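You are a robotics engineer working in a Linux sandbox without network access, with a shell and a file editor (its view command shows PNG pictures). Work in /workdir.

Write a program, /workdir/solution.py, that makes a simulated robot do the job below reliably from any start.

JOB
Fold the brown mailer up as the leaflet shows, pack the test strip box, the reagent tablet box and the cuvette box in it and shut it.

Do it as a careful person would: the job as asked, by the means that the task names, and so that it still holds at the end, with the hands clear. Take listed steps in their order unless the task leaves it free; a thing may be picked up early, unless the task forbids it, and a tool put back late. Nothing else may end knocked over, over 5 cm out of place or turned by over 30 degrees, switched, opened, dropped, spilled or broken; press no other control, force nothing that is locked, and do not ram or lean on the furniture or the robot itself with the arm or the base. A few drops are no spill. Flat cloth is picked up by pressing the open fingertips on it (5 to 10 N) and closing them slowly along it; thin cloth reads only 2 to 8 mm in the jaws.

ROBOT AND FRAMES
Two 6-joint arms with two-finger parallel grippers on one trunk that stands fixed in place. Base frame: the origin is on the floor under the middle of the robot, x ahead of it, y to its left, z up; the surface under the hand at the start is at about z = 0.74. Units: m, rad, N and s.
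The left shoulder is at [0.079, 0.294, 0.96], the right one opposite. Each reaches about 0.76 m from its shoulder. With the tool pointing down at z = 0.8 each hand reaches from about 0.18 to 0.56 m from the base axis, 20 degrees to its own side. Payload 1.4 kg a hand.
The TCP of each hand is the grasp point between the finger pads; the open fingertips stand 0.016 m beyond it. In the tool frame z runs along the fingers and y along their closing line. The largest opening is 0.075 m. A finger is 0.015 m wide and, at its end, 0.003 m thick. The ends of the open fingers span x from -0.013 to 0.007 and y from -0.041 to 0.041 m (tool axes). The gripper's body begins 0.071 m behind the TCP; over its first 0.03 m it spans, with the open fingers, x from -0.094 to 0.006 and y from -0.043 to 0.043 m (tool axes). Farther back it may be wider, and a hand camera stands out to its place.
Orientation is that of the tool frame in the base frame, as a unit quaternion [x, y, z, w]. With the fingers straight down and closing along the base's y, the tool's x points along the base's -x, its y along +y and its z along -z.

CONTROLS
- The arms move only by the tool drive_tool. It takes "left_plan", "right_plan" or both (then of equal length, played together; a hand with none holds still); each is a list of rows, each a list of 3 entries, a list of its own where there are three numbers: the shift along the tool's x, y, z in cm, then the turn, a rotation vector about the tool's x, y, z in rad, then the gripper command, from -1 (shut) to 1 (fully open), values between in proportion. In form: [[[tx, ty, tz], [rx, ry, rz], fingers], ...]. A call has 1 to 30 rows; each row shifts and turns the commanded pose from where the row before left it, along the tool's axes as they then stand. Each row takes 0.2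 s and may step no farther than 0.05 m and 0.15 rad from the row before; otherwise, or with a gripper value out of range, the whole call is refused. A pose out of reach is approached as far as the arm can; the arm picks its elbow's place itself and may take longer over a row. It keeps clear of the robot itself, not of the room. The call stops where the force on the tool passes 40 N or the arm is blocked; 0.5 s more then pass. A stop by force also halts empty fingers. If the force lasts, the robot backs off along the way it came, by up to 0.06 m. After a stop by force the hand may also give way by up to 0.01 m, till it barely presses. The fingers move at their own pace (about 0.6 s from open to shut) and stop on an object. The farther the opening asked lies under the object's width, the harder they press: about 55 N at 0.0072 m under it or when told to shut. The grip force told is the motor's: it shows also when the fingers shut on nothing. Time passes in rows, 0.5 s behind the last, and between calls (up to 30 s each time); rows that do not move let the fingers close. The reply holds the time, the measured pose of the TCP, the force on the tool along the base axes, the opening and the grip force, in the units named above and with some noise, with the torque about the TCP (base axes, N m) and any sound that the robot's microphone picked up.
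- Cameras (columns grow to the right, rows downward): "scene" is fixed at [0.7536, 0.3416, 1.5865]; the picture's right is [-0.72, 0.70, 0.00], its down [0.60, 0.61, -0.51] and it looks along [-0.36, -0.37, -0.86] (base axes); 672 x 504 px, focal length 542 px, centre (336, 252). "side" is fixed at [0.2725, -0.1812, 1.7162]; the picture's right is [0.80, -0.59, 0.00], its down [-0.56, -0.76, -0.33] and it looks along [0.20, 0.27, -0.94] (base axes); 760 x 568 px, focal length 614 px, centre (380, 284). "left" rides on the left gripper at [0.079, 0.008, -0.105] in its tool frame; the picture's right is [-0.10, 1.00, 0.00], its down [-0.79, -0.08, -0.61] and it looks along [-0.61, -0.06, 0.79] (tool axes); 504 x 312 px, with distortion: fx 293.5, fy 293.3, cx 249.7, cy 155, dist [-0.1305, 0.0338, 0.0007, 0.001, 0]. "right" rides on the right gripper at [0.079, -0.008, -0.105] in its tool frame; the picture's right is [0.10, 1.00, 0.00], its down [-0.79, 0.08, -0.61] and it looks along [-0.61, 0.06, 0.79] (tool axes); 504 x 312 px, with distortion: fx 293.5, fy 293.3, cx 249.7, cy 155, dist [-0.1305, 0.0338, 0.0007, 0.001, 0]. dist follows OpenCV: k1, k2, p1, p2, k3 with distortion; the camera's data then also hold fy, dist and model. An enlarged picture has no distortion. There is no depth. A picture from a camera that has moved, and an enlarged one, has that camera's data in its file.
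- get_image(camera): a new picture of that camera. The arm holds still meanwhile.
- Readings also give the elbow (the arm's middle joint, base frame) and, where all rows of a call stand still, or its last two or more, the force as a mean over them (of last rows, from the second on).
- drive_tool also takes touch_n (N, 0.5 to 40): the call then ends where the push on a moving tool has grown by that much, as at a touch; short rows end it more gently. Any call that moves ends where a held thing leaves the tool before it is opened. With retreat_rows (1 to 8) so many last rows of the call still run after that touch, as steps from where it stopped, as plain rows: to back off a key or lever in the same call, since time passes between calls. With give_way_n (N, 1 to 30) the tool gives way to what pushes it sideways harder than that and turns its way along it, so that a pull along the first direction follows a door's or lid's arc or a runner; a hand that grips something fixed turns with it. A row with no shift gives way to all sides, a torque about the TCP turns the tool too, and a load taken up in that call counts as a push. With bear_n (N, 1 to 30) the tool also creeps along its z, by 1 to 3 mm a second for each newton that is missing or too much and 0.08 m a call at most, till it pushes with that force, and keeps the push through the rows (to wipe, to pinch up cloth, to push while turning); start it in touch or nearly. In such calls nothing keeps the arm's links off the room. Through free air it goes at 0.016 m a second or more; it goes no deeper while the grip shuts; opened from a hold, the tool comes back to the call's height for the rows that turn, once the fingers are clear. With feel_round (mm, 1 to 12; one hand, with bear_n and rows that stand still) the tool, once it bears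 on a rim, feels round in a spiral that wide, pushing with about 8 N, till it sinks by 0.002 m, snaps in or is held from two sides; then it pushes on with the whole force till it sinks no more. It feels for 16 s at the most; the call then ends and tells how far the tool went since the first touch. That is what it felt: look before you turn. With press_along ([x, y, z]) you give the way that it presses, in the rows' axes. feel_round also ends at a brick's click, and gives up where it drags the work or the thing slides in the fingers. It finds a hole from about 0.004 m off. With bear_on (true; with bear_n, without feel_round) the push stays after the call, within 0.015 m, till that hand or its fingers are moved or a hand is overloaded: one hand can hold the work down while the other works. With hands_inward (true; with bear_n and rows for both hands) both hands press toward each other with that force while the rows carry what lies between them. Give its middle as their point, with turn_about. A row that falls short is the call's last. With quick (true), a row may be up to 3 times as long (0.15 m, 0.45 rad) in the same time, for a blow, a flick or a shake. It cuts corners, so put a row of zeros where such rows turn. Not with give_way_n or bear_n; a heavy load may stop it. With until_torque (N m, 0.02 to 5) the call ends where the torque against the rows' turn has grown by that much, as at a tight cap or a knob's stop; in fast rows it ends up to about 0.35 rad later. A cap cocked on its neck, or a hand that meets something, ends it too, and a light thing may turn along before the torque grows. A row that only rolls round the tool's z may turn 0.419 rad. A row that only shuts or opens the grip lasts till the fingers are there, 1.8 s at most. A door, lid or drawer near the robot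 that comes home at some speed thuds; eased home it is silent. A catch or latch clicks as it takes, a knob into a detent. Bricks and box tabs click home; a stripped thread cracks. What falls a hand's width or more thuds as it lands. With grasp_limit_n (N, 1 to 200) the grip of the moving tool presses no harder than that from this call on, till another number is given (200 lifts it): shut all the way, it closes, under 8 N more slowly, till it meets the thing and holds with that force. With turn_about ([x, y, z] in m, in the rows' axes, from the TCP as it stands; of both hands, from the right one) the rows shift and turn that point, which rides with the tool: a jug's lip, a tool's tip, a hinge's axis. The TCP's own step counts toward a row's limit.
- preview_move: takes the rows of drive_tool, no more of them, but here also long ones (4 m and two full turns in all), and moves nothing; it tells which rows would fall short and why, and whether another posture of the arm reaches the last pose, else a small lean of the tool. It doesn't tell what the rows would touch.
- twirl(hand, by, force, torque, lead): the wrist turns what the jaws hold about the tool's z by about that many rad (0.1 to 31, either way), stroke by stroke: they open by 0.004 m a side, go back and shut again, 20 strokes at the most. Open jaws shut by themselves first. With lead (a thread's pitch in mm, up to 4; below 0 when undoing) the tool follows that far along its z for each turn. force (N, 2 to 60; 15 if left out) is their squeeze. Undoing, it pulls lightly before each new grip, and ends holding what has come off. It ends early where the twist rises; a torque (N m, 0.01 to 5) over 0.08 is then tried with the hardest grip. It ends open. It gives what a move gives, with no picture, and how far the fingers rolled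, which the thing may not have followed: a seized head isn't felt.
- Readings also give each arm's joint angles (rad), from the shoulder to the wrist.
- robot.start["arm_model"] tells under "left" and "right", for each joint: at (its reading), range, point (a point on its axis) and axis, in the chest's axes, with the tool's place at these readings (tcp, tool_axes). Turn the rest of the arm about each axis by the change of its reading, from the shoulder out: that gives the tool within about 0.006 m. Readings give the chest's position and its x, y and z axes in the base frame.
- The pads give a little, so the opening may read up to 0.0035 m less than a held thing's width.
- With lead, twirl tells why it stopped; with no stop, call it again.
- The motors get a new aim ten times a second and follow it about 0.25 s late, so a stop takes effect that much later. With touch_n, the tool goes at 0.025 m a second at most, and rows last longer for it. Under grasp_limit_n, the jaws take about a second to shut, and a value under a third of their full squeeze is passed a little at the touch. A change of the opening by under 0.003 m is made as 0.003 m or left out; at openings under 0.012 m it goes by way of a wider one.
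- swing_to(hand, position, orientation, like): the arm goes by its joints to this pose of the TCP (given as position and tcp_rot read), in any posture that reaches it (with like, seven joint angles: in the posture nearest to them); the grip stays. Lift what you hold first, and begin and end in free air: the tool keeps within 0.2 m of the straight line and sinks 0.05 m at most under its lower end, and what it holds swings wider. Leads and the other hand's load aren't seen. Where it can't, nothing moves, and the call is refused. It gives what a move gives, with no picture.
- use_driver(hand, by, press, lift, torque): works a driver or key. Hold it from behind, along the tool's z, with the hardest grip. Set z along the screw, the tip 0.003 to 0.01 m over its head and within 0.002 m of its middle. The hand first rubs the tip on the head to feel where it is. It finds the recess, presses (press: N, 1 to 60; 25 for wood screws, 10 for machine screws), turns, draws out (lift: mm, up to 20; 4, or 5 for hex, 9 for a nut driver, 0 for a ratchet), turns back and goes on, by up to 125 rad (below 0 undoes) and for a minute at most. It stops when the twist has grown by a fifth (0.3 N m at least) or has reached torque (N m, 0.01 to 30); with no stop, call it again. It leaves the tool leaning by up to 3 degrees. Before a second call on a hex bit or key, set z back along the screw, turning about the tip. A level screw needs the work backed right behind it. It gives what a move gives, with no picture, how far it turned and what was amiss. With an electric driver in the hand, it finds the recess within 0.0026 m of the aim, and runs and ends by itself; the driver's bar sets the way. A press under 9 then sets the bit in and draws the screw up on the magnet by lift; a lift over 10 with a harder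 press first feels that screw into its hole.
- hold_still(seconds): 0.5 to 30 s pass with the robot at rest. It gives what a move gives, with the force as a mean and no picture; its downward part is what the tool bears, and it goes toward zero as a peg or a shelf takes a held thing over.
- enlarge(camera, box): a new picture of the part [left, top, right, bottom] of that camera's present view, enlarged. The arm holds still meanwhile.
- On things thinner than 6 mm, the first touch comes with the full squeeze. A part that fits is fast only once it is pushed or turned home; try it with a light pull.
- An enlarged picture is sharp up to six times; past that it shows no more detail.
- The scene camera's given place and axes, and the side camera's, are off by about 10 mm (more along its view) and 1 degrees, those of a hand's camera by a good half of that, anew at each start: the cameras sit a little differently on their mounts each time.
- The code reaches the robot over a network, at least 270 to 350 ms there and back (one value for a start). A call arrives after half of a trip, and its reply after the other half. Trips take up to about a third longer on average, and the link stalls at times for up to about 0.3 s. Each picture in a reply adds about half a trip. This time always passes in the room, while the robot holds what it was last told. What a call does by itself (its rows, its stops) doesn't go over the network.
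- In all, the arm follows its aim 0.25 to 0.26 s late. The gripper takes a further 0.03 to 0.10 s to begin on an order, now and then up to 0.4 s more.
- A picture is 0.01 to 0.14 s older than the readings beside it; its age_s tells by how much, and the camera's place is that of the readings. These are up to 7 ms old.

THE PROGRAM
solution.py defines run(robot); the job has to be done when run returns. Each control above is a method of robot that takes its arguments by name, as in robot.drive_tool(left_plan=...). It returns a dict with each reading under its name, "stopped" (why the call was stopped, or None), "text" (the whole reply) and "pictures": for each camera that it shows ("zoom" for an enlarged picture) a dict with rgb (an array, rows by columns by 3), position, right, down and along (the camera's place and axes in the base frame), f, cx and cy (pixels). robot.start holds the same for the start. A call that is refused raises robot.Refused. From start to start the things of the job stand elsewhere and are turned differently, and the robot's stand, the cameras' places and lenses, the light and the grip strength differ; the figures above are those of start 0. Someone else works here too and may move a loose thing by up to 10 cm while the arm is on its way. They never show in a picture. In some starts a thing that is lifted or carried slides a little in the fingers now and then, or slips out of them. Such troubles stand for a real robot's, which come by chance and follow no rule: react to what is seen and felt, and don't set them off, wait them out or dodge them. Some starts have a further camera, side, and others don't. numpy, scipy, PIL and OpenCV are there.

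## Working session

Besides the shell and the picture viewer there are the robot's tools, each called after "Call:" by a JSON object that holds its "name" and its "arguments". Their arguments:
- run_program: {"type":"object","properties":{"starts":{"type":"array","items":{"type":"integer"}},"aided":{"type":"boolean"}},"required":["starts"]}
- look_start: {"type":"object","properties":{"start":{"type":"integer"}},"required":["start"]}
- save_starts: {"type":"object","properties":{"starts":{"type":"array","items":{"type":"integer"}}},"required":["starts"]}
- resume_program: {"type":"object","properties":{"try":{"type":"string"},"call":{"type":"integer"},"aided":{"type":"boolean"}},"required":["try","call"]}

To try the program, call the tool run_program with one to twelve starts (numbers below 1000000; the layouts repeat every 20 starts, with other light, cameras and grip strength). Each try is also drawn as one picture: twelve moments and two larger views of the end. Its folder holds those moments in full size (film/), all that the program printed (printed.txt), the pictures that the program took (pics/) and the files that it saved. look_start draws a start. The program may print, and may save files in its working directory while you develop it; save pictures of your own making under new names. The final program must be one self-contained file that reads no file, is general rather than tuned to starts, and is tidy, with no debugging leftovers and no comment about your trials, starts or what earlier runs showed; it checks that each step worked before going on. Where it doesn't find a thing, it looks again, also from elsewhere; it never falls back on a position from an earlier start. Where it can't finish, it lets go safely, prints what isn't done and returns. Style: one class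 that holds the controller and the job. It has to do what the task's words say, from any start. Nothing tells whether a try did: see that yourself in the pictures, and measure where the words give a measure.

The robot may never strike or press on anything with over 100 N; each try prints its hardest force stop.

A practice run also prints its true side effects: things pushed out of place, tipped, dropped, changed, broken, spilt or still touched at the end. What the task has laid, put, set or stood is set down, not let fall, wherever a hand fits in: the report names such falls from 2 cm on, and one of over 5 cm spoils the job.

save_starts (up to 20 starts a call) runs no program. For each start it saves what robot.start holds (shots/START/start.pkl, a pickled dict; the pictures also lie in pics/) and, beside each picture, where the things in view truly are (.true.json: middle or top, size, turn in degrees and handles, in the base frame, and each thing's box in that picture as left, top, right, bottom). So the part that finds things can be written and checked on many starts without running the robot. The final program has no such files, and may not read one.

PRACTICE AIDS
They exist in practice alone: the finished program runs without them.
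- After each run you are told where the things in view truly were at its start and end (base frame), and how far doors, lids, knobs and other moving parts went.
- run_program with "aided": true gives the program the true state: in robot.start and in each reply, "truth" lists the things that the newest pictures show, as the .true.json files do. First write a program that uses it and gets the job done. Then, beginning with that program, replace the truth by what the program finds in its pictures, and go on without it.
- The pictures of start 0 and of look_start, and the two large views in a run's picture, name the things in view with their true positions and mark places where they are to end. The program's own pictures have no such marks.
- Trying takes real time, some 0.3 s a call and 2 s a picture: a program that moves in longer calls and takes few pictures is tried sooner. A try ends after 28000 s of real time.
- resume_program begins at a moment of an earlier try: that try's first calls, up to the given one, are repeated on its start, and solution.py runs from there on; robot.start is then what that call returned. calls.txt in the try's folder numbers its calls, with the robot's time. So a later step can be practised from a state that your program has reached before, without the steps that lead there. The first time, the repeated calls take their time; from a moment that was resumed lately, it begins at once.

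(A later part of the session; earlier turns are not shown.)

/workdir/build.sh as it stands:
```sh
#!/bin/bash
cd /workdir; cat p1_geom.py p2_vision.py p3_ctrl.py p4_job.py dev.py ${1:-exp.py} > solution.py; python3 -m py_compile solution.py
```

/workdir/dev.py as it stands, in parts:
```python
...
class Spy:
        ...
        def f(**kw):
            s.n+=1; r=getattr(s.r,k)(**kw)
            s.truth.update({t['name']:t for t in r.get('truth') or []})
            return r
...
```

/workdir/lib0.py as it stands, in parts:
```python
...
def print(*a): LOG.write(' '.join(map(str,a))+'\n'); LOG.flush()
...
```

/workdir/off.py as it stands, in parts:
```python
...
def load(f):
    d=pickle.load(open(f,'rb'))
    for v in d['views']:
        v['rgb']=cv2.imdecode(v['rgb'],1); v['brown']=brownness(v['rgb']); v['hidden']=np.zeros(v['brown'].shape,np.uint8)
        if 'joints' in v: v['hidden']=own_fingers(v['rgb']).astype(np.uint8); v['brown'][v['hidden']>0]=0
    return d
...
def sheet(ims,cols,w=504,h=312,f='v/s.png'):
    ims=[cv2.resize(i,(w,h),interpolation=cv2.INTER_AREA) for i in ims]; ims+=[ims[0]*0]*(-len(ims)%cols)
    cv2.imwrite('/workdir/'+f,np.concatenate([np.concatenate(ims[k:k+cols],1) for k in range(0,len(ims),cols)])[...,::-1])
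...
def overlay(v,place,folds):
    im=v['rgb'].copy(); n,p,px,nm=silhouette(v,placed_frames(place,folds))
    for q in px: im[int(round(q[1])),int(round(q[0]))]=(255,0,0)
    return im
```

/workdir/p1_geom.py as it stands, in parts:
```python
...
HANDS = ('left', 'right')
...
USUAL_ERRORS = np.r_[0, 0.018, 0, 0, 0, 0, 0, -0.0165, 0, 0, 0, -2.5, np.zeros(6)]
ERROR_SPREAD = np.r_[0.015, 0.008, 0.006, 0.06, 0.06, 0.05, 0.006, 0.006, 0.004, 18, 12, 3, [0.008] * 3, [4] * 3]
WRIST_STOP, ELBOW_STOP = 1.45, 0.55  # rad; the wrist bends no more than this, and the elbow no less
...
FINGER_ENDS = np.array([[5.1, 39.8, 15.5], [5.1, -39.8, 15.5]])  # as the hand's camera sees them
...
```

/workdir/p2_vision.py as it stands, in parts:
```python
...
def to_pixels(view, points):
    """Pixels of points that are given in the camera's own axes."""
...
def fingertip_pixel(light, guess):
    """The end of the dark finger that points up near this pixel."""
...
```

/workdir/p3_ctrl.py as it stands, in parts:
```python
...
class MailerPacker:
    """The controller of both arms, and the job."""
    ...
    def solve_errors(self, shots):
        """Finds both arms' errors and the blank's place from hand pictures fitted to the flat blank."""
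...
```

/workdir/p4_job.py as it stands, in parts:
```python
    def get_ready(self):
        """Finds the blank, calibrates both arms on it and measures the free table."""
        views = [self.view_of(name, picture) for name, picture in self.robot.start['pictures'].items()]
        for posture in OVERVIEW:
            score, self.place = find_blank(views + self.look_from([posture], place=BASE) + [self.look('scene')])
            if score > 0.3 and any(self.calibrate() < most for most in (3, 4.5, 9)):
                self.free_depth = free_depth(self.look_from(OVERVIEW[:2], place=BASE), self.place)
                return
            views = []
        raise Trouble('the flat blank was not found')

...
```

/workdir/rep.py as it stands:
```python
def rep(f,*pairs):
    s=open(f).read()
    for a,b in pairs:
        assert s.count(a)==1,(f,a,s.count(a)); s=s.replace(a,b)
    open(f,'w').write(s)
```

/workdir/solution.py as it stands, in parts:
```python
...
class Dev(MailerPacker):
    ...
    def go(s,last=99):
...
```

```bash
cd /workdir; cat off.py | head -40; grep -n -A22 'def fingertip_pixel' p2_vision.py; sed -n 130,228p p1_geom.py; ls runs/082_start70/*.pkl
```

```text
import pickle,json,glob,time,sys
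for f in ('p1_geom','p2_vision','p3_ctrl'): exec(open('/workdir/'+f+'.py').read())
np.set_printoptions(precision=1,suppress=True,linewidth=220)
def load(f):
    d=pickle.load(open(f,'rb'))
    for v in d['views']:
        v['rgb']=cv2.imdecode(v['rgb'],1); v['brown']=brownness(v['rgb']); v['hidden']=np.zeros(v['brown'].shape,np.uint8)
        if 'joints' in v: v['hidden']=own_fingers(v['rgb']).astype(np.uint8); v['brown'][v['hidden']>0]=0
    return d
def grey(a): return np.repeat(((np.clip(a,-1,1)+1)*127).astype(np.uint8)[...,None],3,2)
def sheet(ims,cols,w=504,h=312,f='v/s.png'):
    ims=[cv2.resize(i,(w,h),interpolation=cv2.INTER_AREA) for i in ims]; ims+=[ims[0]*0]*(-len(ims)%cols)
    cv2.imwrite('/workdir/'+f,np.concatenate([np.concatenate(ims[k:k+cols],1) for k in range(0,len(ims),cols)])[...,::-1])
def short(n): return ''.join(w[0] for w in n.split()) if ' ' in n else n
def overlay(v,place,folds):
    im=v['rgb'].copy(); n,p,px,nm=silhouette(v,placed_frames(place,folds))
    for q in px: im[int(round(q[1])),int(round(q[0]))]=(255,0,0)
    return im
349:def fingertip_pixel(light, guess):
350-    """The end of the dark finger that points up near this pixel."""
351-    col, row = np.round(guess).astype(int)
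352-    window = cv2.resize(light[row - 30:row + 30, col - 28:col + 28], None, fx=4, fy=4,
353-                        interpolation=cv2.INTER_CUBIC)
354-    dark = window < (np.percentile(window, 5) + np.median(window[:100])) / 2
355-    _, labels, stats, _ = cv2.connectedComponentsWithStats(dark.astype(np.uint8))
356-    finger = labels == 1 + stats[1:, cv2.CC_STAT_AREA].argmax()
357-    top = min(np.argmax(finger.sum(1) >= 8), len(finger) - 13)
358-    return np.array([(np.flatnonzero(finger[top + 12]).mean() + 0.5) / 4 + col - 28.5, top / 4 + row - 30.5])
    return shifted(station, -distance * station[1][:, 2])


def closing_line(tool, toward):
    """The direction from the middle of the jaws to the finger that lies toward this side."""
    return tool[:, 1] * np.sign(tool[:, 1] @ toward)


def frame_of(place):
    """Rotation and origin of a thing that lies on the table at (x, y, yaw)."""
    return about(Z, place[2]), np.array([place[0], place[1], TABLE])


def panel_frames(folds):
    """Rotation and shift of each panel in the mailer's frame, given the angles of the creases."""
    frames = {}
    for name, (parent, point, axis, _) in PANELS.items():
        rot, shift = frames.get(parent, (np.eye(3), np.zeros(3)))
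        if folds.get(name):
            bend, pivot = about(axis, folds[name]), np.array([*point, CARD / 2])
            rot, shift = rot @ bend, shift + rot @ (pivot - bend @ pivot)
        frames[name] = rot, shift
    return frames


def on_panel(name, point, folds):
    """Where a point of the flat blank is with these folds, and which way its panel's inside faces."""
    rot, shift = panel_frames(folds)[name]
    return rot @ point + shift, rot[:, 2]


def chain(arm, joints):
    """TCP, tool axes, joint points and joint axes of the nominal arm at these joint angles."""
    rot, shift, points, axes = np.eye(3), np.zeros(3), [], []
    for point, axis, angle in zip(arm['points'], arm['axes'], joints - arm['at']):
        points.append(rot @ point + shift)
        axes.append(rot @ axis)
        step = turn(axis * angle)
        rot, shift = rot @ step, shift + rot @ (point - step @ point)
    return rot @ arm['tcp'] + shift, rot @ arm['tool'], np.array(points), np.array(axes)


def true_chain(arm, joints, errors):
    """Like chain, with the arm's errors: six joint offsets, then the turn and shift of its mount."""
    tcp, tool, points, axes = chain(arm, joints)
    hand = tcp + tool @ [-35, 0, -85]
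    sag = np.zeros(6)
    for j in (3, 4):
        sag[j] = WRIST_SAG[j - 3] * np.cross(hand - points[j], -Z) @ axes[j]
    tcp, tool, points, axes = chain(arm, joints + errors[:6] + sag)
    rot, foot = turn(errors[6:9]), arm['points'][0]
    shift = foot - rot @ foot + errors[9:12]
    return rot @ tcp + shift, rot @ tool, points @ rot.T + shift, axes @ rot.T


def solve_joints(forward, tcp, tool, joints):
    """The joint angles near the given ones at which forward() gives this pose, and the miss in mm."""
    for _ in range(40):
        at, rot, points, axes = forward(joints)
        miss = np.r_[tcp - at, 200 * turn_vector(tool @ rot.T)]
        if np.linalg.norm(miss) < 0.02:
            break
        slope = np.r_[np.cross(axes, at - points).T, 200 * axes.T]
        step = np.linalg.solve(slope.T @ slope + 10 * np.eye(6), slope.T @ miss)
        joints = joints + step * min(1, 0.4 / np.abs(step).max())
    return joints, np.linalg.norm(miss)


def rows_between(starts, ends, step, spin):
    """The (TCP, attitude) of both hands, row by row, as their fingertips go straight from starts to ends."""
    tips = {hand: [tcp + TIP * tool[:, 2] for tcp, tool in (starts[hand], ends[hand])] for hand in HANDS}
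    turns = {hand: turn_vector(starts[hand][1].T @ ends[hand][1]) for hand in HANDS}
    count = int(np.ceil(max(0.5, *(np.linalg.norm(b - a) / step for a, b in tips.values()),
                            *(np.degrees(np.linalg.norm(vector)) / spin for vector in turns.values()))))
    for share in np.arange(1, count + 1) / count:
        tools = {hand: starts[hand][1] @ turn(share * turns[hand]) for hand in HANDS}
        yield {hand: (a + share * (b - a) - TIP * tools[hand][:, 2], tools[hand]) for hand, (a, b) in tips.items()}


def within_limits(arm, tcp, tool, joints, wrist_stop):
    """The pose, leant about the fingertips if the wrist or the elbow would reach its end, and its joints."""
    tip = tcp + TIP * tool[:, 2]
    for _ in range(15):
        solved = solve_joints(partial(chain, arm), tcp, tool, joints)[0]
        excess = max(solved[3] - wrist_stop, 0.5 * (ELBOW_STOP - solved[2]))
        if excess < 0.005:
            break
        tool = turn(-0.4 * min(excess, 0.2) * chain(arm, solved)[3][3]) @ tool
        tcp = tip - TIP * tool[:, 2]
    return (tcp, tool), solved


def nominal_arm(model, chest):
    axes = np.array(model['axis'])[JOINTS]
    return {'at': np.array(model['at'])[JOINTS], 'range': np.array(model['range'])[JOINTS],
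            'axes': axes / np.linalg.norm(axes, axis=1, keepdims=True),
            'points': (np.array(model['point'])[JOINTS] + chest) * 1000,
            'tcp': (np.array(model['tcp']) + chest) * 1000,
            'tool': Rotation.from_matrix(np.array(model['tool_axes']).T).as_matrix()}
runs/082_start70/cal_022_000.pkl
runs/082_start70/cal_040_001.pkl
runs/082_start70/cal_058_002.pkl
runs/082_start70/cal_080_003.pkl
runs/082_start70/cal_098_004.pkl
runs/082_start70/cal_116_005.pkl
runs/082_start70/cal_138_006.pkl
runs/082_start70/cal_156_007.pkl
runs/082_start70/cal_174_008.pkl
runs/082_start70/ck0.pkl
runs/082_start70/states.pkl
```

```bash
cd /workdir; cat > cal7.py <<'E'
from off import *
import off
d=load(sys.argv[1]); s=MailerPacker.__new__(MailerPacker); s.arms=d['arms']; s.place=d['place']
shots=[(h,v,fr,w) for v,(h,fr,w) in zip(d['views'],d['rest'])]
LS=off.least_squares; keep={}
def ls(*a,**k): keep['r']=LS(*a,**k); return keep['r']
off.least_squares=ls
print(s.solve_errors(shots),s.place); r=keep['r']; f=r.fun
print('z L',f[:18]);print('z R',f[18:36])
for i,x in enumerate(shots): print(x[0],f[39+6*i:][:6])
print('tips',f[-8:])
ims=[]
for h,v,(rot,o),w in shots:
    im=overlay(v,np.array([o[0],o[1],np.degrees(np.arctan2(rot[1,0],rot[0,0]))]),{}); ims.append(im)
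sheet(ims,4,w=378,h=234)
E
python cal7.py runs/082_start70/cal_022_000.pkl
```

```text
9.179585126196812 [354.9  17.4  34.6]
z L [ 0.3 -0.7  0.3 -1.   0.2  0.1 -0.2  0.1 -0.1 -0.6 -0.1  0.9  0.3 -0.9 -0.4  1.7  0.2 -0.6]
z R [ -0.2  -0.2   1.8   1.    0.2   1.6   0.   -1.1  -0.1   1.    0.4  -3.1   2.1   0.3 -11.5   3.   -2.7  -3.5]
left [ 0.2 -1.5  1.3  0.3 -0.4  0.3]
right [ 1.  -0.5  0.1  0.7  0.7 -0.3]
left [-0.6  0.5 -1.4  0.8 -0.2 -0.6]
right [ 0.8 -0.2  1.1 -2.4  2.9 -0.4]
left [ 0.3  0.5 -1.1 -0.8  0.  -0.9]
right [ 1.3 -0.4  1.9 -1.  -1.1 -1.4]
left [0.1 0.  1.2 0.5 0.4 0. ]
right [-2.5  0.5 -0.8  0.4  0.6 -2.1]
left [-0.8 -0.1 -0.9  1.  -0.  -0.1]
right [-1.2  1.2  0.2  0.7 -0.1 -0.7]
left [ 1.1  0.6  0.3 -0.2  0.6  0.5]
right [-0.1  0.4 -0.6  1.4 -0.9 -0.2]
tips [ 0.7 -0.6 -0.2  0.5  2.8 -1.   0.1 19.4]
```

View /workdir/v/s.png

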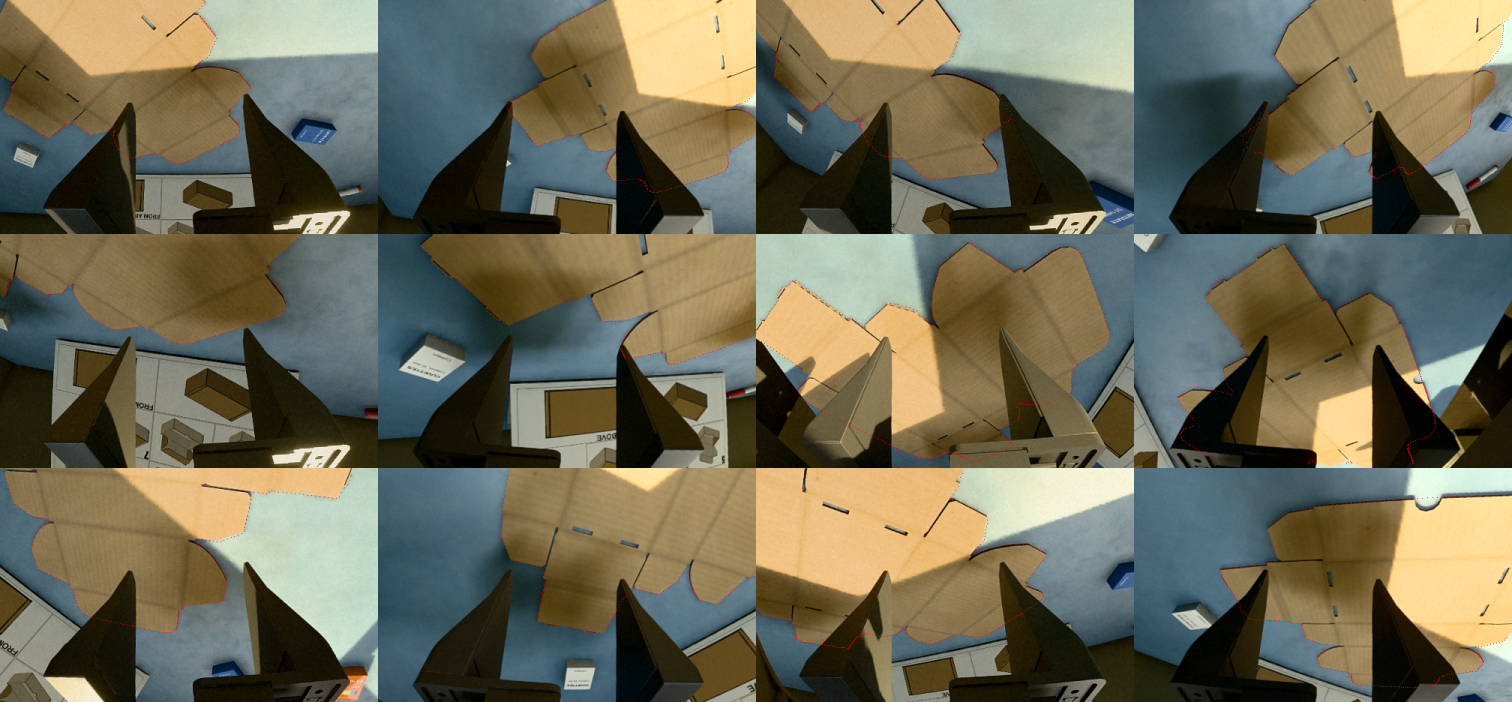

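```bash
cd /workdir; cat > cal8.py <<'E'
from off import *
ims=[]
for f in sys.argv[1:]:
  d=load(f)
  for hand in HANDS:
    views=[v for v,r in zip(d['views'],d['rest']) if r[0]==hand]
    light = np.percentile([view['rgb'].max(2) for view in views], 70, axis=0).astype(np.float32)
    rot, eye = views[0]['mount']
    for g in to_pixels(views[0], (FINGER_ENDS - eye) @ rot.T):
        p=fingertip_pixel(light,g); c,r=np.round(g).astype(int); print(hand,g,p-g)
        im=cv2.resize(np.repeat(light[r-30:r+30,c-28:c+28,None],3,2).astype(np.uint8),None,fx=4,fy=4,interpolation=cv2.INTER_NEAREST)
        cv2.circle(im,(int((p[0]-c+28.5)*4),int((p[1]-r+30.5)*4)),3,(255,0,0),-1); ims.append(im)
sheet(ims,4,w=224,h=240)
E
python cal8.py runs/082_start70/cal_022_000.pkl runs/082_start70/cal_040_001.pkl runs/082_start66/cal*
```

```text
left [331.9 116.4] [-3.5  8.3]
left [169.1 129.9] [3.2 6.4]
right [331.9 132.5] [-6.3 14.5]
right [168.3 118.7] [16.7 -6.2]
left [332.  117.4] [-3.5  7.3]
left [169. 131.] [3.2 5.3]
right [332.  130.8] [-23.2 -30.3]
right [168.4 117. ] [ 17.2 -30.5]
left [332.4 117. ] [-6.9  4.5]
left [169.4 130.7] [6.8 3. ]
right [332.9 130.6] [-3.9  1.4]
right [169. 117.] [-12.   -0.2]Traceback (most recent call last):
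  File "/workdir/cal8.py", line 4, in <module>
    d=load(f)
  File "/workdir/off.py", line 5, in load
    d=pickle.load(open(f,'rb'))
_pickle.UnpicklingError: could not find MARK
```

View /workdir/v/s.png

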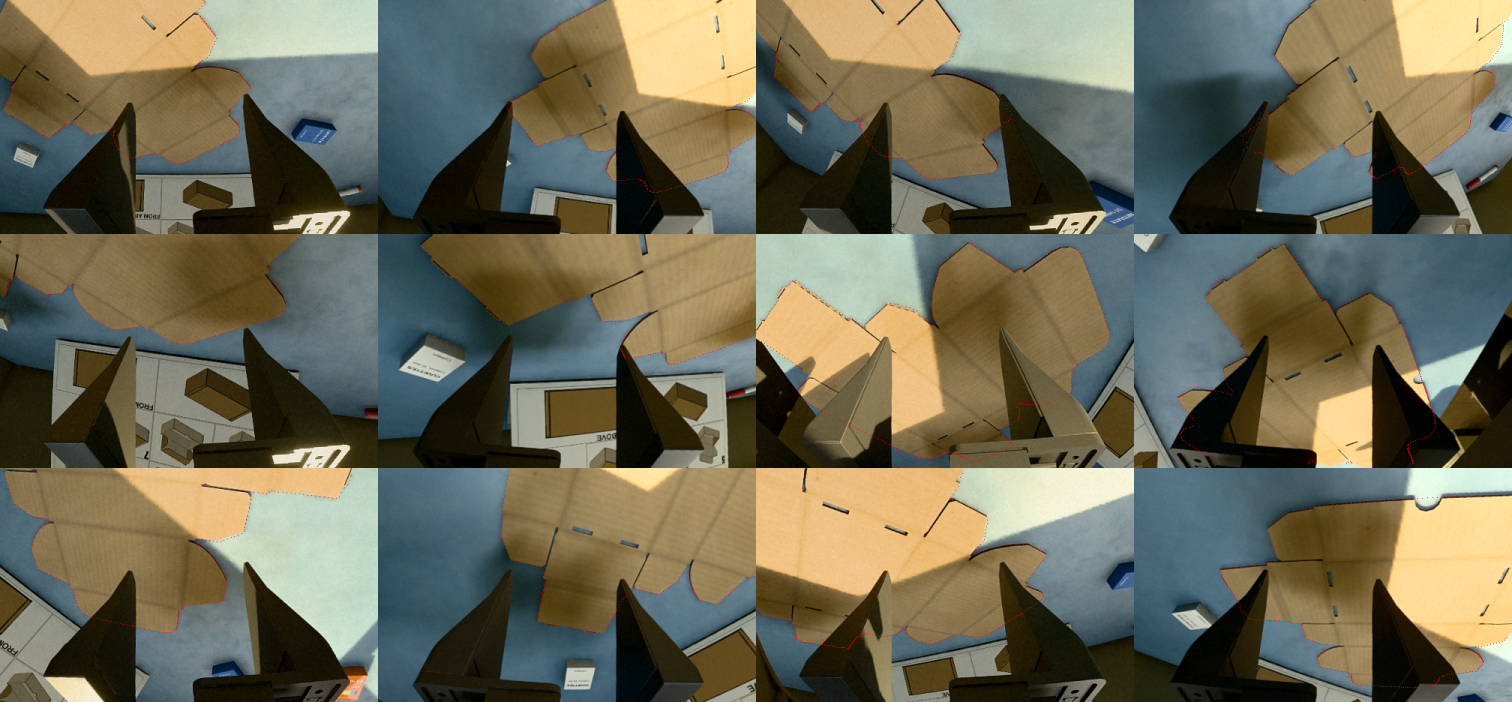

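```bash
cd /workdir; python cal8.py runs/082_start70/cal_022_000.pkl runs/082_start70/cal_040_001.pkl >/dev/null
```

```text
(no output)
```

View /workdir/v/s.png

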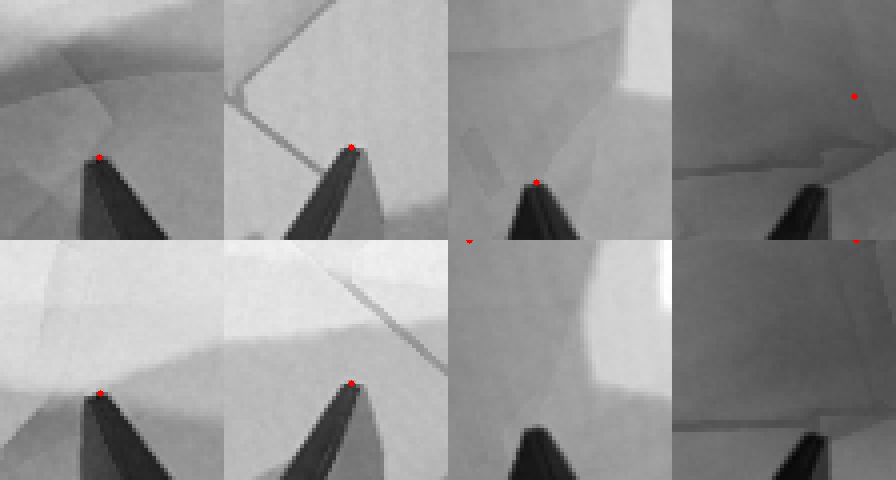

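```bash
cd /workdir; cat > cal9.py <<'E'
from off import *
import os
def new(light, guess):
    col, row = np.round(guess).astype(int)
    window = cv2.resize(light[row - 30:row + 45, col - 36:col + 36], None, fx=4, fy=4, interpolation=cv2.INTER_CUBIC)
    dark = window < (np.percentile(window, 2) + np.median(window[:100])) / 2
    _, labels, stats, _ = cv2.connectedComponentsWithStats(dark.astype(np.uint8))
    finger = labels == 1 + stats[1:, cv2.CC_STAT_AREA].argmax()
    top = min(np.argmax(finger.sum(1) >= 8), len(finger) - 13)
    return np.array([(np.flatnonzero(finger[top + 12]).mean() + 0.5) / 4 + col - 36.5, top / 4 + row - 30.5])
G={'left':[(332,117),(169,130.5)],'right':[(332,131),(169,117)]}
seen=set(); D=[]; O=[]; ims=[]
for d in sorted(glob.glob('runs/0[5-8]*'))[::-1]:
    st=d.split('start')[1]
    if st in seen or not os.path.exists(d+'/ck0.pkl'): continue
    seen.add(st)
    for hand in HANDS:
        fs=sorted(glob.glob(d+f'/pics/0[0-4]?_{hand}.png'))[2:8]
        if len(fs)<6: continue
        light=np.percentile([cv2.imread(f).max(2) for f in fs],70,axis=0).astype(np.float32)
        for g in G[hand]:
            a,b=fingertip_pixel(light,np.array(g)),new(light,np.array(g)); D.append(b-a); O.append(b-g)
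            if np.abs(a-b).max()>0.7: print(d,hand,a-g,b-g)
            c,r=np.round(b).astype(int); im=cv2.resize(np.repeat(light[r-10:r+14,c-10:c+10,None],3,2).astype(np.uint8),None,fx=3,fy=3,interpolation=cv2.INTER_NEAREST)
            cv2.circle(im,(int((b[0]-c+10.5)*3),int((b[1]-r+10.5)*3)),1,(255,0,0),-1); ims.append(im)
D=np.array(D);O=np.array(O);print(len(D),np.median(D,0),O.mean(0),O.std(0),O.min(0),O.max(0)); sheet(ims,24,w=60,h=72)
E
python cal9.py
```

```text
runs/082_start70 left [3.2 5.8] [2.4 6. ]
runs/082_start70 right [-24.2 -30.5] [-6.2 16.5]
runs/082_start70 right [16.5 -6.8] [ 5.2 17.5]
runs/067_start30 right [13.  3.] [12.   3.2]
172 [0. 0.] [-1.1 -1.1] [7.8 6.8] [-22.5 -17.8] [22.9 17.5]
```

View /workdir/v/s.png

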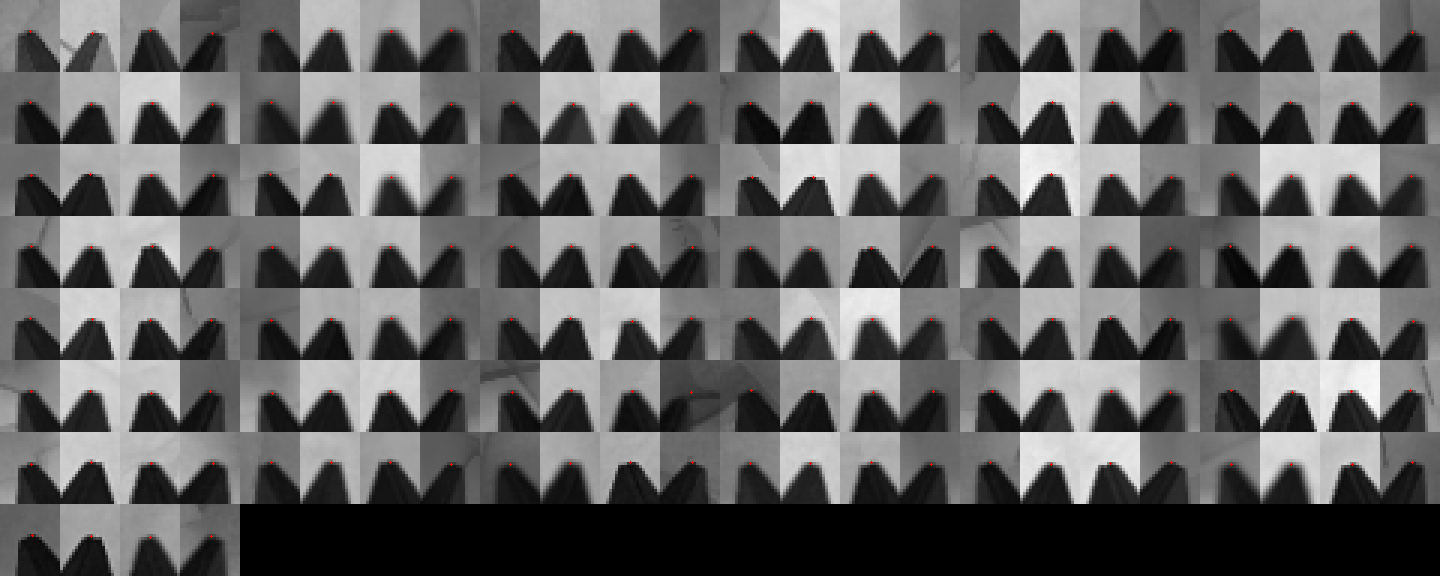

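```bash
cd /workdir; python - <<'E'
from rep import rep
s=open('p2_vision.py').read()
a=s.index("def fingertip_pixel")
open('p2_vision.py','w').write(s[:a]+'''def fingertip_pixel(light, pixel):
    """The end of the dark finger that points up near this pixel."""
    for reach in (44, 16, 12):
        col, row = np.round(pixel).astype(int) - [reach, reach * 3 // 4]
        window = cv2.resize(light[row:row + 2 * reach, col:col + 2 * reach], None, fx=4, fy=4,
                            interpolation=cv2.INTER_CUBIC)
        dark = window < (np.percentile(window, 2) + np.median(window[:3 * reach])) / 2
        _, labels, stats, _ = cv2.connectedComponentsWithStats(dark.astype(np.uint8))
        finger = labels == 1 + stats[1:, cv2.CC_STAT_AREA].argmax()
        top = np.argmax(finger.sum(1) >= 8)
        rows, cols = np.nonzero(finger[top:top + 13])
        pixel = np.array([cols[rows == rows.max()].mean() + 0.5, top]) / 4 + [col, row] - 0.5
    return pixel
''')
E
sed -i 's/a,b=fingertip_pixel(light,np.array(g)),new(light,np.array(g))/b,a=fingertip_pixel(light,np.array(g)),new(light,np.array(g))/' cal9.py; python cal9.py; python cal7.py runs/082_start70/cal_022_000.pkl | sed -n '1,3p;$p'; python cal7.py runs/082_start66/cal_0*.pkl;  python cal9.py >/dev/null
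```

```text
runs/067_start30 right [12.   3.2] [7.5 5. ]
172 [0. 0.] [-1.2 -1.1] [7.8 6.8] [-22.5 -17.8] [22.9 17.8]
2.252986695434965 [356.2  18.   34.6]
z L [ 0.3 -0.7  0.3 -1.   0.1  0.1 -0.1  0.1 -0.1 -0.5 -0.1  1.1  0.3 -0.9 -0.4  1.7  0.2 -0.4]
z R [-0.1  0.2  0.9  0.9  0.2 -0.3 -0.8 -0.4 -0.   0.9  0.3  0.   1.3  0.4  0.5  3.1  0.1 -1.4]
tips [ 0.3 -0.5  0.4  0.7 -0.2  0.2  0.5  0.2]
2.9883529905357284 [308.4  91.2  14.5]
z L [-0.2  0.1 -0.1  0.6 -0.4 -0.2  0.1  0.2  0.   0.4 -0.1  0.2 -0.3 -0.4 -0.1  2.2  0.1 -2.3]
z R [ 0.  -0.  -0.   0.5  0.5 -1.4 -0.4 -0.2  0.   0.   0.3  0.   1.3  0.3 -0.3 -0.8  1.2  1.4]
left [0.2 0.5 0.1 0.8 0.5 0.7]
right [-1.  -1.6  0.  -1.2 -0.   0.3]
left [ 1.4 -1.  -1.7 -0.3 -1.   0.3]
right [-0.7  0.4  0.2  0.2 -0.6  0.7]
left [ 0.2 -0.7  0.2  0.1  1.7  1.1]
right [ 1.3  0.5  0.9  0.5 -0.6 -1.1]
left [ 1.1  0.4  0.8 -0.1  0.3  0.1]
right [ 2.3  1.8  0.3  0.1 -0.5 -0.7]
left [-1.5  0.1 -1.6 -0.1  0.4  0.3]
right [-0.6  1.7  0.5  1.5  0.4 -1.4]
left [ 0.3 -0.3  1.4 -0.3 -0.  -0.3]
right [-0.9  0.6 -0.4  0.2 -0.9  1.5]
tips [ 0.7 -0.6 -0.4  0.9  0.8 -0.1  0.4 -0.6]
```

View /workdir/v/s.png

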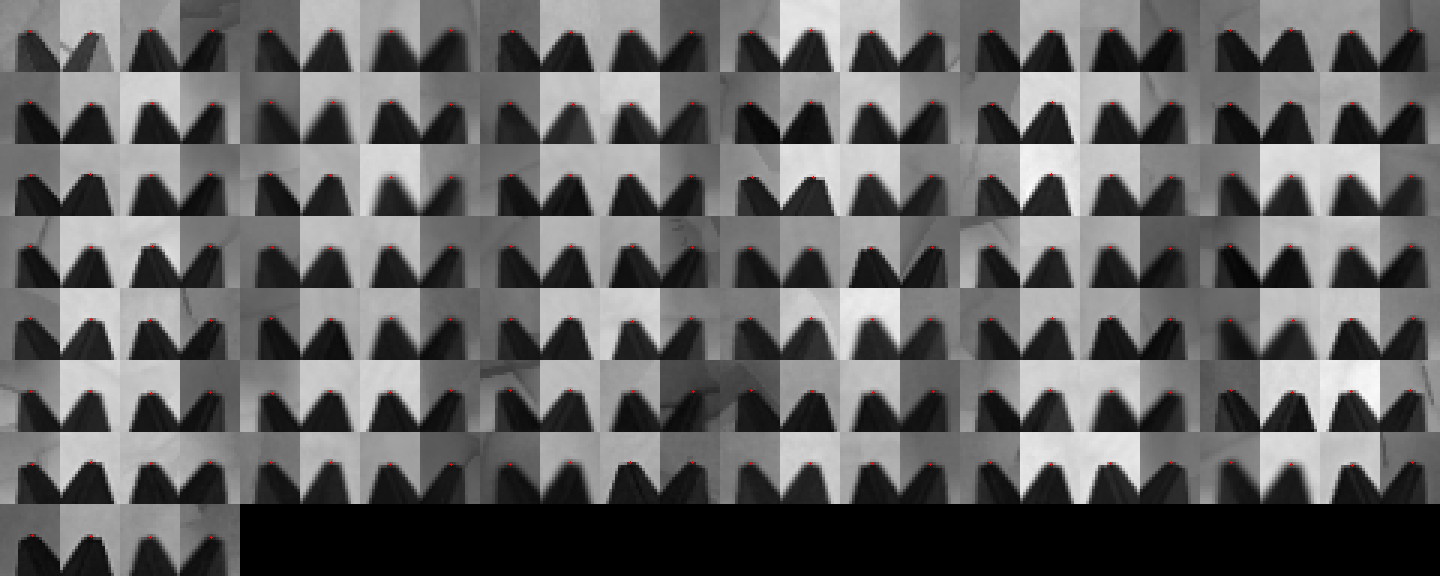

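```bash
cd /workdir; python - <<'E'
import glob,pickle,numpy as np
np.set_printoptions(precision=2,suppress=True,linewidth=200)
exec(open('p1_geom.py').read())
seen=set();E=[]
for f in sorted(glob.glob('runs/0[67]*/ck1.pkl'))[::-1]:
    st=f.split('start')[1]
    if st in seen or 'start70' in f: continue
    seen.add(st); d=pickle.load(open(f,'rb')); E+= [(d['errors'][h]-USUAL_ERRORS)/ERROR_SPREAD for h in HANDS]
E=np.array(E);print(len(E));print(E.mean(0));print(E.std(0))
E
cat > exp.py <<'E'
def run(robot):
    Dev(robot).go()
E
sed -i 's/for most in (3, 4.5, 9)/for most in (4, 5, 9)/' p4_job.py; ./build.sh; python -c "import ast;ast.parse(open('solution.py').read())"
```

```text
84
[ 0.17 -0.12  0.06  0.05  0.13 -0.04  0.05  0.01  0.    0.04  0.01  0.36 -0.05 -0.35 -0.12  0.01  0.03 -0.26]
[0.36 0.29 0.48 0.55 0.42 0.71 0.56 0.47 0.1  0.36 0.15 0.32 0.75 0.66 0.66 1.03 0.83 1.33]
```

```bash
cd /workdir; sed -i 's/\[0.008\] \* 3, \[4\] \* 3\]/[0.008] * 3, 4.5, 4, 6]/' p1_geom.py; grep -n ERROR_SPREAD p1_geom.py; ./build.sh
```

```text
32:ERROR_SPREAD = np.r_[0.015, 0.008, 0.006, 0.06, 0.06, 0.05, 0.006, 0.006, 0.004, 18, 12, 3, [0.008] * 3, 4.5, 4, 6]
```

Call:
{"name": "run_program", "arguments": {"starts": [100,101,103,104,105,108,111,115,102,70,76,119], "aided": true}}

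```text
start 100: the program ran to its end; ended at 1138 s after 630 calls; force stops 0; side effects: none; picture: runs/083_start100/film.png
truly, at the start (base frame, m): brown mailer middle [0.381, 0.035, 0.741], turned -108.0 degrees; test strip box middle [0.587, 0.281, 0.748], turned 170.0 degrees; brown mailer inside top [0.385, 0.034, 0.743], turned -108.0 degrees; reagent tablet box middle [0.62, 0.202, 0.749], turned 89.0 degrees; cuvette box middle [0.45, -0.306, 0.748], turned -36.0 degrees; brown mailer left front ear middle [0.34, 0.174, 0.741], turned to -0.0 degrees (shut 90.0, open 0.0); brown mailer left wall top middle [0.432, 0.189, 0.741], turned to 0.0 degrees (shut 90.0, open 0.0); brown mailer left outer wall middle [0.422, 0.157, 0.741], turned to -0.0 degrees (shut 90.0, open 0.0); brown mailer left inner wall middle [0.443, 0.221, 0.741], turned to 0.0 degrees (shut 90.0, open 0.0); brown mailer right front ear middle [0.264, -0.051, 0.741], turned to -0.0 degrees (shut 90.0, open 0.0); brown mailer right outer wall middle [0.34, -0.087, 0.741], turned to -0.0 degrees (shut 90.0, open 0.0); brown mailer right wall top middle [0.329, -0.12, 0.741], turned to 0.0 degrees (shut 90.0, open 0.0); brown mailer front wall middle [0.301, 0.062, 0.741], turned to 0.0 degrees (shut 90.0, open 0.0); brown mailer right inner wall middle [0.319, -0.151, 0.741], turned to 0.0 degrees (shut 90.0, open 0.0); brown mailer left back ear middle [0.497, 0.121, 0.741], turned to 0.0 degrees (shut 90.0, open 0.0); brown mailer right back ear middle [0.422, -0.104, 0.741], turned to 0.0 degrees (shut 90.0, open 0.0)
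truly, at the end (base frame, m): brown mailer middle [0.4, 0.005, 0.741], turned -91.0 degrees; test strip box middle [0.405, 0.06, 0.751], turned 86.0 degrees; brown mailer inside top [0.404, 0.005, 0.743], turned -91.0 degrees; reagent tablet box middle [0.404, 0.005, 0.752], turned 88.0 degrees; cuvette box middle [0.4, -0.051, 0.751], turned -92.0 degrees; brown mailer left wall top middle [0.402, 0.1, 0.803], turned to 80.4 degrees (shut 90.0, open 0.0); brown mailer right wall top middle [0.398, -0.09, 0.803], turned to 80.6 degrees (shut 90.0, open 0.0); brown mailer left front ear middle [0.371, 0.101, 0.771], turned to 89.5 degrees (shut 90.0, open 0.0); brown mailer left outer wall middle [0.402, 0.104, 0.772], turned to 89.6 degrees (shut 90.0, open 0.0); brown mailer right front ear middle [0.367, -0.089, 0.771], turned to 89.5 degrees (shut 90.0, open 0.0); brown mailer left inner wall middle [0.402, 0.097, 0.774], turned to 98.9 degrees (shut 90.0, open 0.0); brown mailer left lid wing middle [0.403, 0.092, 0.778], turned to 90.4 degrees (shut 90.0, open 0.0); brown mailer right outer wall middle [0.398, -0.093, 0.772], turned to 89.6 degrees (shut 90.0, open 0.0); brown mailer right inner wall middle [0.398, -0.086, 0.774], turned to 98.6 degrees (shut 90.0, open 0.0); brown mailer right lid wing middle [0.399, -0.082, 0.778], turned to 89.7 degrees (shut 90.0, open 0.0); brown mailer left back ear middle [0.432, 0.1, 0.77], turned to 89.5 degrees (shut 90.0, open 0.0)
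truly, parts that move: brown mailer left front ear turns from 90 (shut) to 0 (open) degrees: -0 at the start, -25.9 to 152 on the way, 89.5 at the end; brown mailer left wall top turns from 90 (shut) to 0 (open) degrees: 0 at the start, 0 to 97.9 on the way, 80.4 at the end; brown mailer left outer wall turns from 90 (shut) to 0 (open) degrees: -0 at the start, -0.1 to 90.4 on the way, 89.6 at the end; brown mailer left inner wall turns from 90 (shut) to 0 (open) degrees: 0 at the start, 0 to 110.5 on the way, 98.9 at the end; brown mailer right front ear turns from 90 (shut) to 0 (open) degrees: -0 at the start, -25.9 to 153.3 on the way, 89.5 at the end; brown mailer right outer wall turns from 90 (shut) to 0 (open) degrees: -0 at the start, -0.1 to 90.4 on the way, 89.6 at the end; brown mailer right wall top turns from 90 (shut) to 0 (open) degrees: 0 at the start, 0 to 98 on the way, 80.6 at the end; brown mailer front wall turns from 90 (shut) to 0 (open) degrees: 0 at the start, 0 to 145.8 on the way, 89.2 at the end

start 101: the program ran to its end; ended at 1069 s after 580 calls; force stops 0; side effects: none; picture: runs/083_start101/film.png
truly, at the start (base frame, m): brown mailer middle [0.279, 0.124, 0.741], turned -82.0 degrees; test strip box middle [0.519, 0.338, 0.748], turned 40.0 degrees; brown mailer inside top [0.283, 0.125, 0.743], turned -82.0 degrees; reagent tablet box middle [0.411, 0.412, 0.749], turned 118.0 degrees; cuvette box middle [0.346, -0.202, 0.748], turned -82.0 degrees; brown mailer right outer wall middle [0.297, -0.004, 0.741], turned to -0.0 degrees (shut 90.0, open 0.0); brown mailer right wall top middle [0.302, -0.037, 0.741], turned to 0.0 degrees (shut 90.0, open 0.0); brown mailer right front ear middle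 [0.214, -0.005, 0.741], turned to -0.0 degrees (shut 90.0, open 0.0); brown mailer right inner wall middle [0.307, -0.07, 0.741], turned to 0.0 degrees (shut 90.0, open 0.0); brown mailer right back ear middle [0.378, 0.019, 0.741], turned to 0.0 degrees (shut 90.0, open 0.0); brown mailer front wall middle [0.195, 0.112, 0.741], turned to -0.0 degrees (shut 90.0, open 0.0); brown mailer left wall top middle [0.255, 0.285, 0.741], turned to 0.0 degrees (shut 90.0, open 0.0); brown mailer back wall middle [0.363, 0.136, 0.741], turned to -0.0 degrees (shut 90.0, open 0.0); brown mailer left inner wall middle [0.251, 0.318, 0.741], turned to 0.0 degrees (shut 90.0, open 0.0); brown mailer left outer wall middle [0.26, 0.252, 0.741], turned to -0.0 degrees (shut 90.0, open 0.0); brown mailer right lid wing middle [0.461, 0.04, 0.741], turned to 0.0 degrees (shut 90.0, open 0.0)
truly, at the end (base frame, m): brown mailer middle [0.372, 0.0, 0.741], turned -85.0 degrees; test strip box middle [0.373, 0.057, 0.751], turned 95.0 degrees; reagent tablet box middle [0.376, 0.001, 0.752], turned 95.0 degrees; cuvette box middle [0.378, -0.053, 0.751], turned -85.0 degrees; brown mailer right wall top middle [0.381, -0.094, 0.803], turned to 80.6 degrees (shut 90.0, open 0.0); brown mailer left wall top middle [0.363, 0.095, 0.803], turned to 80.7 degrees (shut 90.0, open 0.0); brown mailer right front ear middle [0.35, -0.097, 0.771], turned to 89.5 degrees (shut 90.0, open 0.0); brown mailer left front ear middle [0.333, 0.092, 0.771], turned to 89.5 degrees (shut 90.0, open 0.0); brown mailer right outer wall middle [0.381, -0.098, 0.772], turned to 89.6 degrees (shut 90.0, open 0.0); brown mailer left outer wall middle [0.363, 0.098, 0.772], turned to 89.6 degrees (shut 90.0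, open 0.0); brown mailer right inner wall middle [0.38, -0.091, 0.774], turned to 98.6 degrees (shut 90.0, open 0.0); brown mailer right lid wing middle [0.381, -0.085, 0.778], turned to 92.7 degrees (shut 90.0, open 0.0); brown mailer left inner wall middle [0.363, 0.091, 0.774], turned to 98.5 degrees (shut 90.0, open 0.0); brown mailer left lid wing middle [0.365, 0.087, 0.778], turned to 90.4 degrees (shut 90.0, open 0.0); brown mailer left back ear middle [0.393, 0.098, 0.77], turned to 89.5 degrees (shut 90.0, open 0.0); brown mailer lid middle [0.372, 0.0, 0.801], turned to 90.9 degrees (shut 90.0, open 0.0)
truly, parts that move: brown mailer right outer wall turns from 90 (shut) to 0 (open) degrees: -0 at the start, -0.1 to 90.4 on the way, 89.6 at the end; brown mailer right wall top turns from 90 (shut) to 0 (open) degrees: 0 at the start, 0 to 98 on the way, 80.6 at the end; brown mailer right front ear turns from 90 (shut) to 0 (open) degrees: -0 at the start, -23.6 to 155 on the way, 89.5 at the end; brown mailer right inner wall turns from 90 (shut) to 0 (open) degrees: 0 at the start, 0 to 109.9 on the way, 98.6 at the end; brown mailer right back ear turns from 90 (shut) to 0 (open) degrees: 0 at the start, -25 to 145.8 on the way, 89.5 at the end; brown mailer front wall turns from 90 (shut) to 0 (open) degrees: -0 at the start, -0 to 145 on the way, 89.2 at the end; brown mailer left wall top turns from 90 (shut) to 0 (open) degrees: 0 at the start, 0 to 97 on the way, 80.7 at the end; brown mailer back wall turns from 90 (shut) to 0 (open) degrees: -0 at the start, -0 to 146.9 on the way, 91.2 at the end

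start 103: the program ran to its end; ended at 1102 s after 616 calls; force stops 1, the hardest at 40 N; side effects: none; picture: runs/083_start103/film.png
truly, at the start (base frame, m): brown mailer middle [0.392, 0.032, 0.741], turned -99.0 degrees; test strip box middle [0.428, 0.415, 0.748], turned 83.0 degrees; brown mailer inside top [0.396, 0.031, 0.743], turned -99.0 degrees; reagent tablet box middle [0.361, 0.322, 0.749], turned 73.0 degrees; cuvette box middle [0.469, -0.207, 0.748], turned 155.0 degrees; brown mailer left inner wall middle [0.423, 0.226, 0.741], turned to 0.0 degrees (shut 90.0, open 0.0); brown mailer left wall top middle [0.418, 0.193, 0.741], turned to 0.0 degrees (shut 90.0, open 0.0); brown mailer left front ear middle [0.329, 0.162, 0.741], turned to -0.0 degrees (shut 90.0, open 0.0); brown mailer left outer wall middle [0.412, 0.159, 0.741], turned to -0.0 degrees (shut 90.0, open 0.0); brown mailer left back ear middle [0.493, 0.136, 0.741], turned to 0.0 degrees (shut 90.0, open 0.0); brown mailer front wall middle [0.309, 0.045, 0.741], turned to 0.0 degrees (shut 90.0, open 0.0); brown mailer right inner wall middle [0.362, -0.162, 0.741], turned to 0.0 degrees (shut 90.0, open 0.0); brown mailer right wall top middle [0.367, -0.129, 0.741], turned to 0.0 degrees (shut 90.0, open 0.0); brown mailer left lid wing middle [0.575, 0.114, 0.741], turned to 0.0 degrees (shut 90.0, open 0.0); brown mailer back wall middle [0.476, 0.019, 0.741], turned to -0.0 degrees (shut 90.0, open 0.0); brown mailer right outer wall middle [0.372, -0.096, 0.741], turned to -0.0 degrees (shut 90.0, open 0.0)
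truly, at the end (base frame, m): brown mailer middle [0.373, 0.01, 0.741], turned -94.0 degrees; test strip box middle [0.383, 0.065, 0.751], turned 84.0 degrees; brown mailer inside top [0.377, 0.01, 0.743], turned -94.0 degrees; reagent tablet box middle [0.378, 0.01, 0.752], turned 85.0 degrees; cuvette box middle [0.37, -0.044, 0.751], turned 85.0 degrees; brown mailer left wall top middle [0.38, 0.105, 0.803], turned to 80.5 degrees (shut 90.0, open 0.0); brown mailer right wall top middle [0.367, -0.085, 0.803], turned to 80.9 degrees (shut 90.0, open 0.0); brown mailer left front ear middle [0.349, 0.107, 0.771], turned to 89.5 degrees (shut 90.0, open 0.0); brown mailer right front ear middle [0.337, -0.083, 0.771], turned to 89.5 degrees (shut 90.0, open 0.0); brown mailer left outer wall middle [0.38, 0.109, 0.772], turned to 89.6 degrees (shut 90.0, open 0.0); brown mailer right outer wall middle [0.367, -0.088, 0.772], turned to 89.6 degrees (shut 90.0, open 0.0); brown mailer left inner wall middle [0.379, 0.102, 0.774], turned to 98.8 degrees (shut 90.0, open 0.0); brown mailer left lid wing middle [0.38, 0.097, 0.779], turned to 90.5 degrees (shut 90.0, open 0.0); brown mailer right inner wall middle [0.367, -0.081, 0.774], turned to 98.3 degrees (shut 90.0, open 0.0); brown mailer right lid wing middle [0.368, -0.075, 0.779], turned to 94.2 degrees (shut 90.0, open 0.0); brown mailer left back ear middle [0.409, 0.103, 0.77], turned to 89.5 degrees (shut 90.0, open 0.0)
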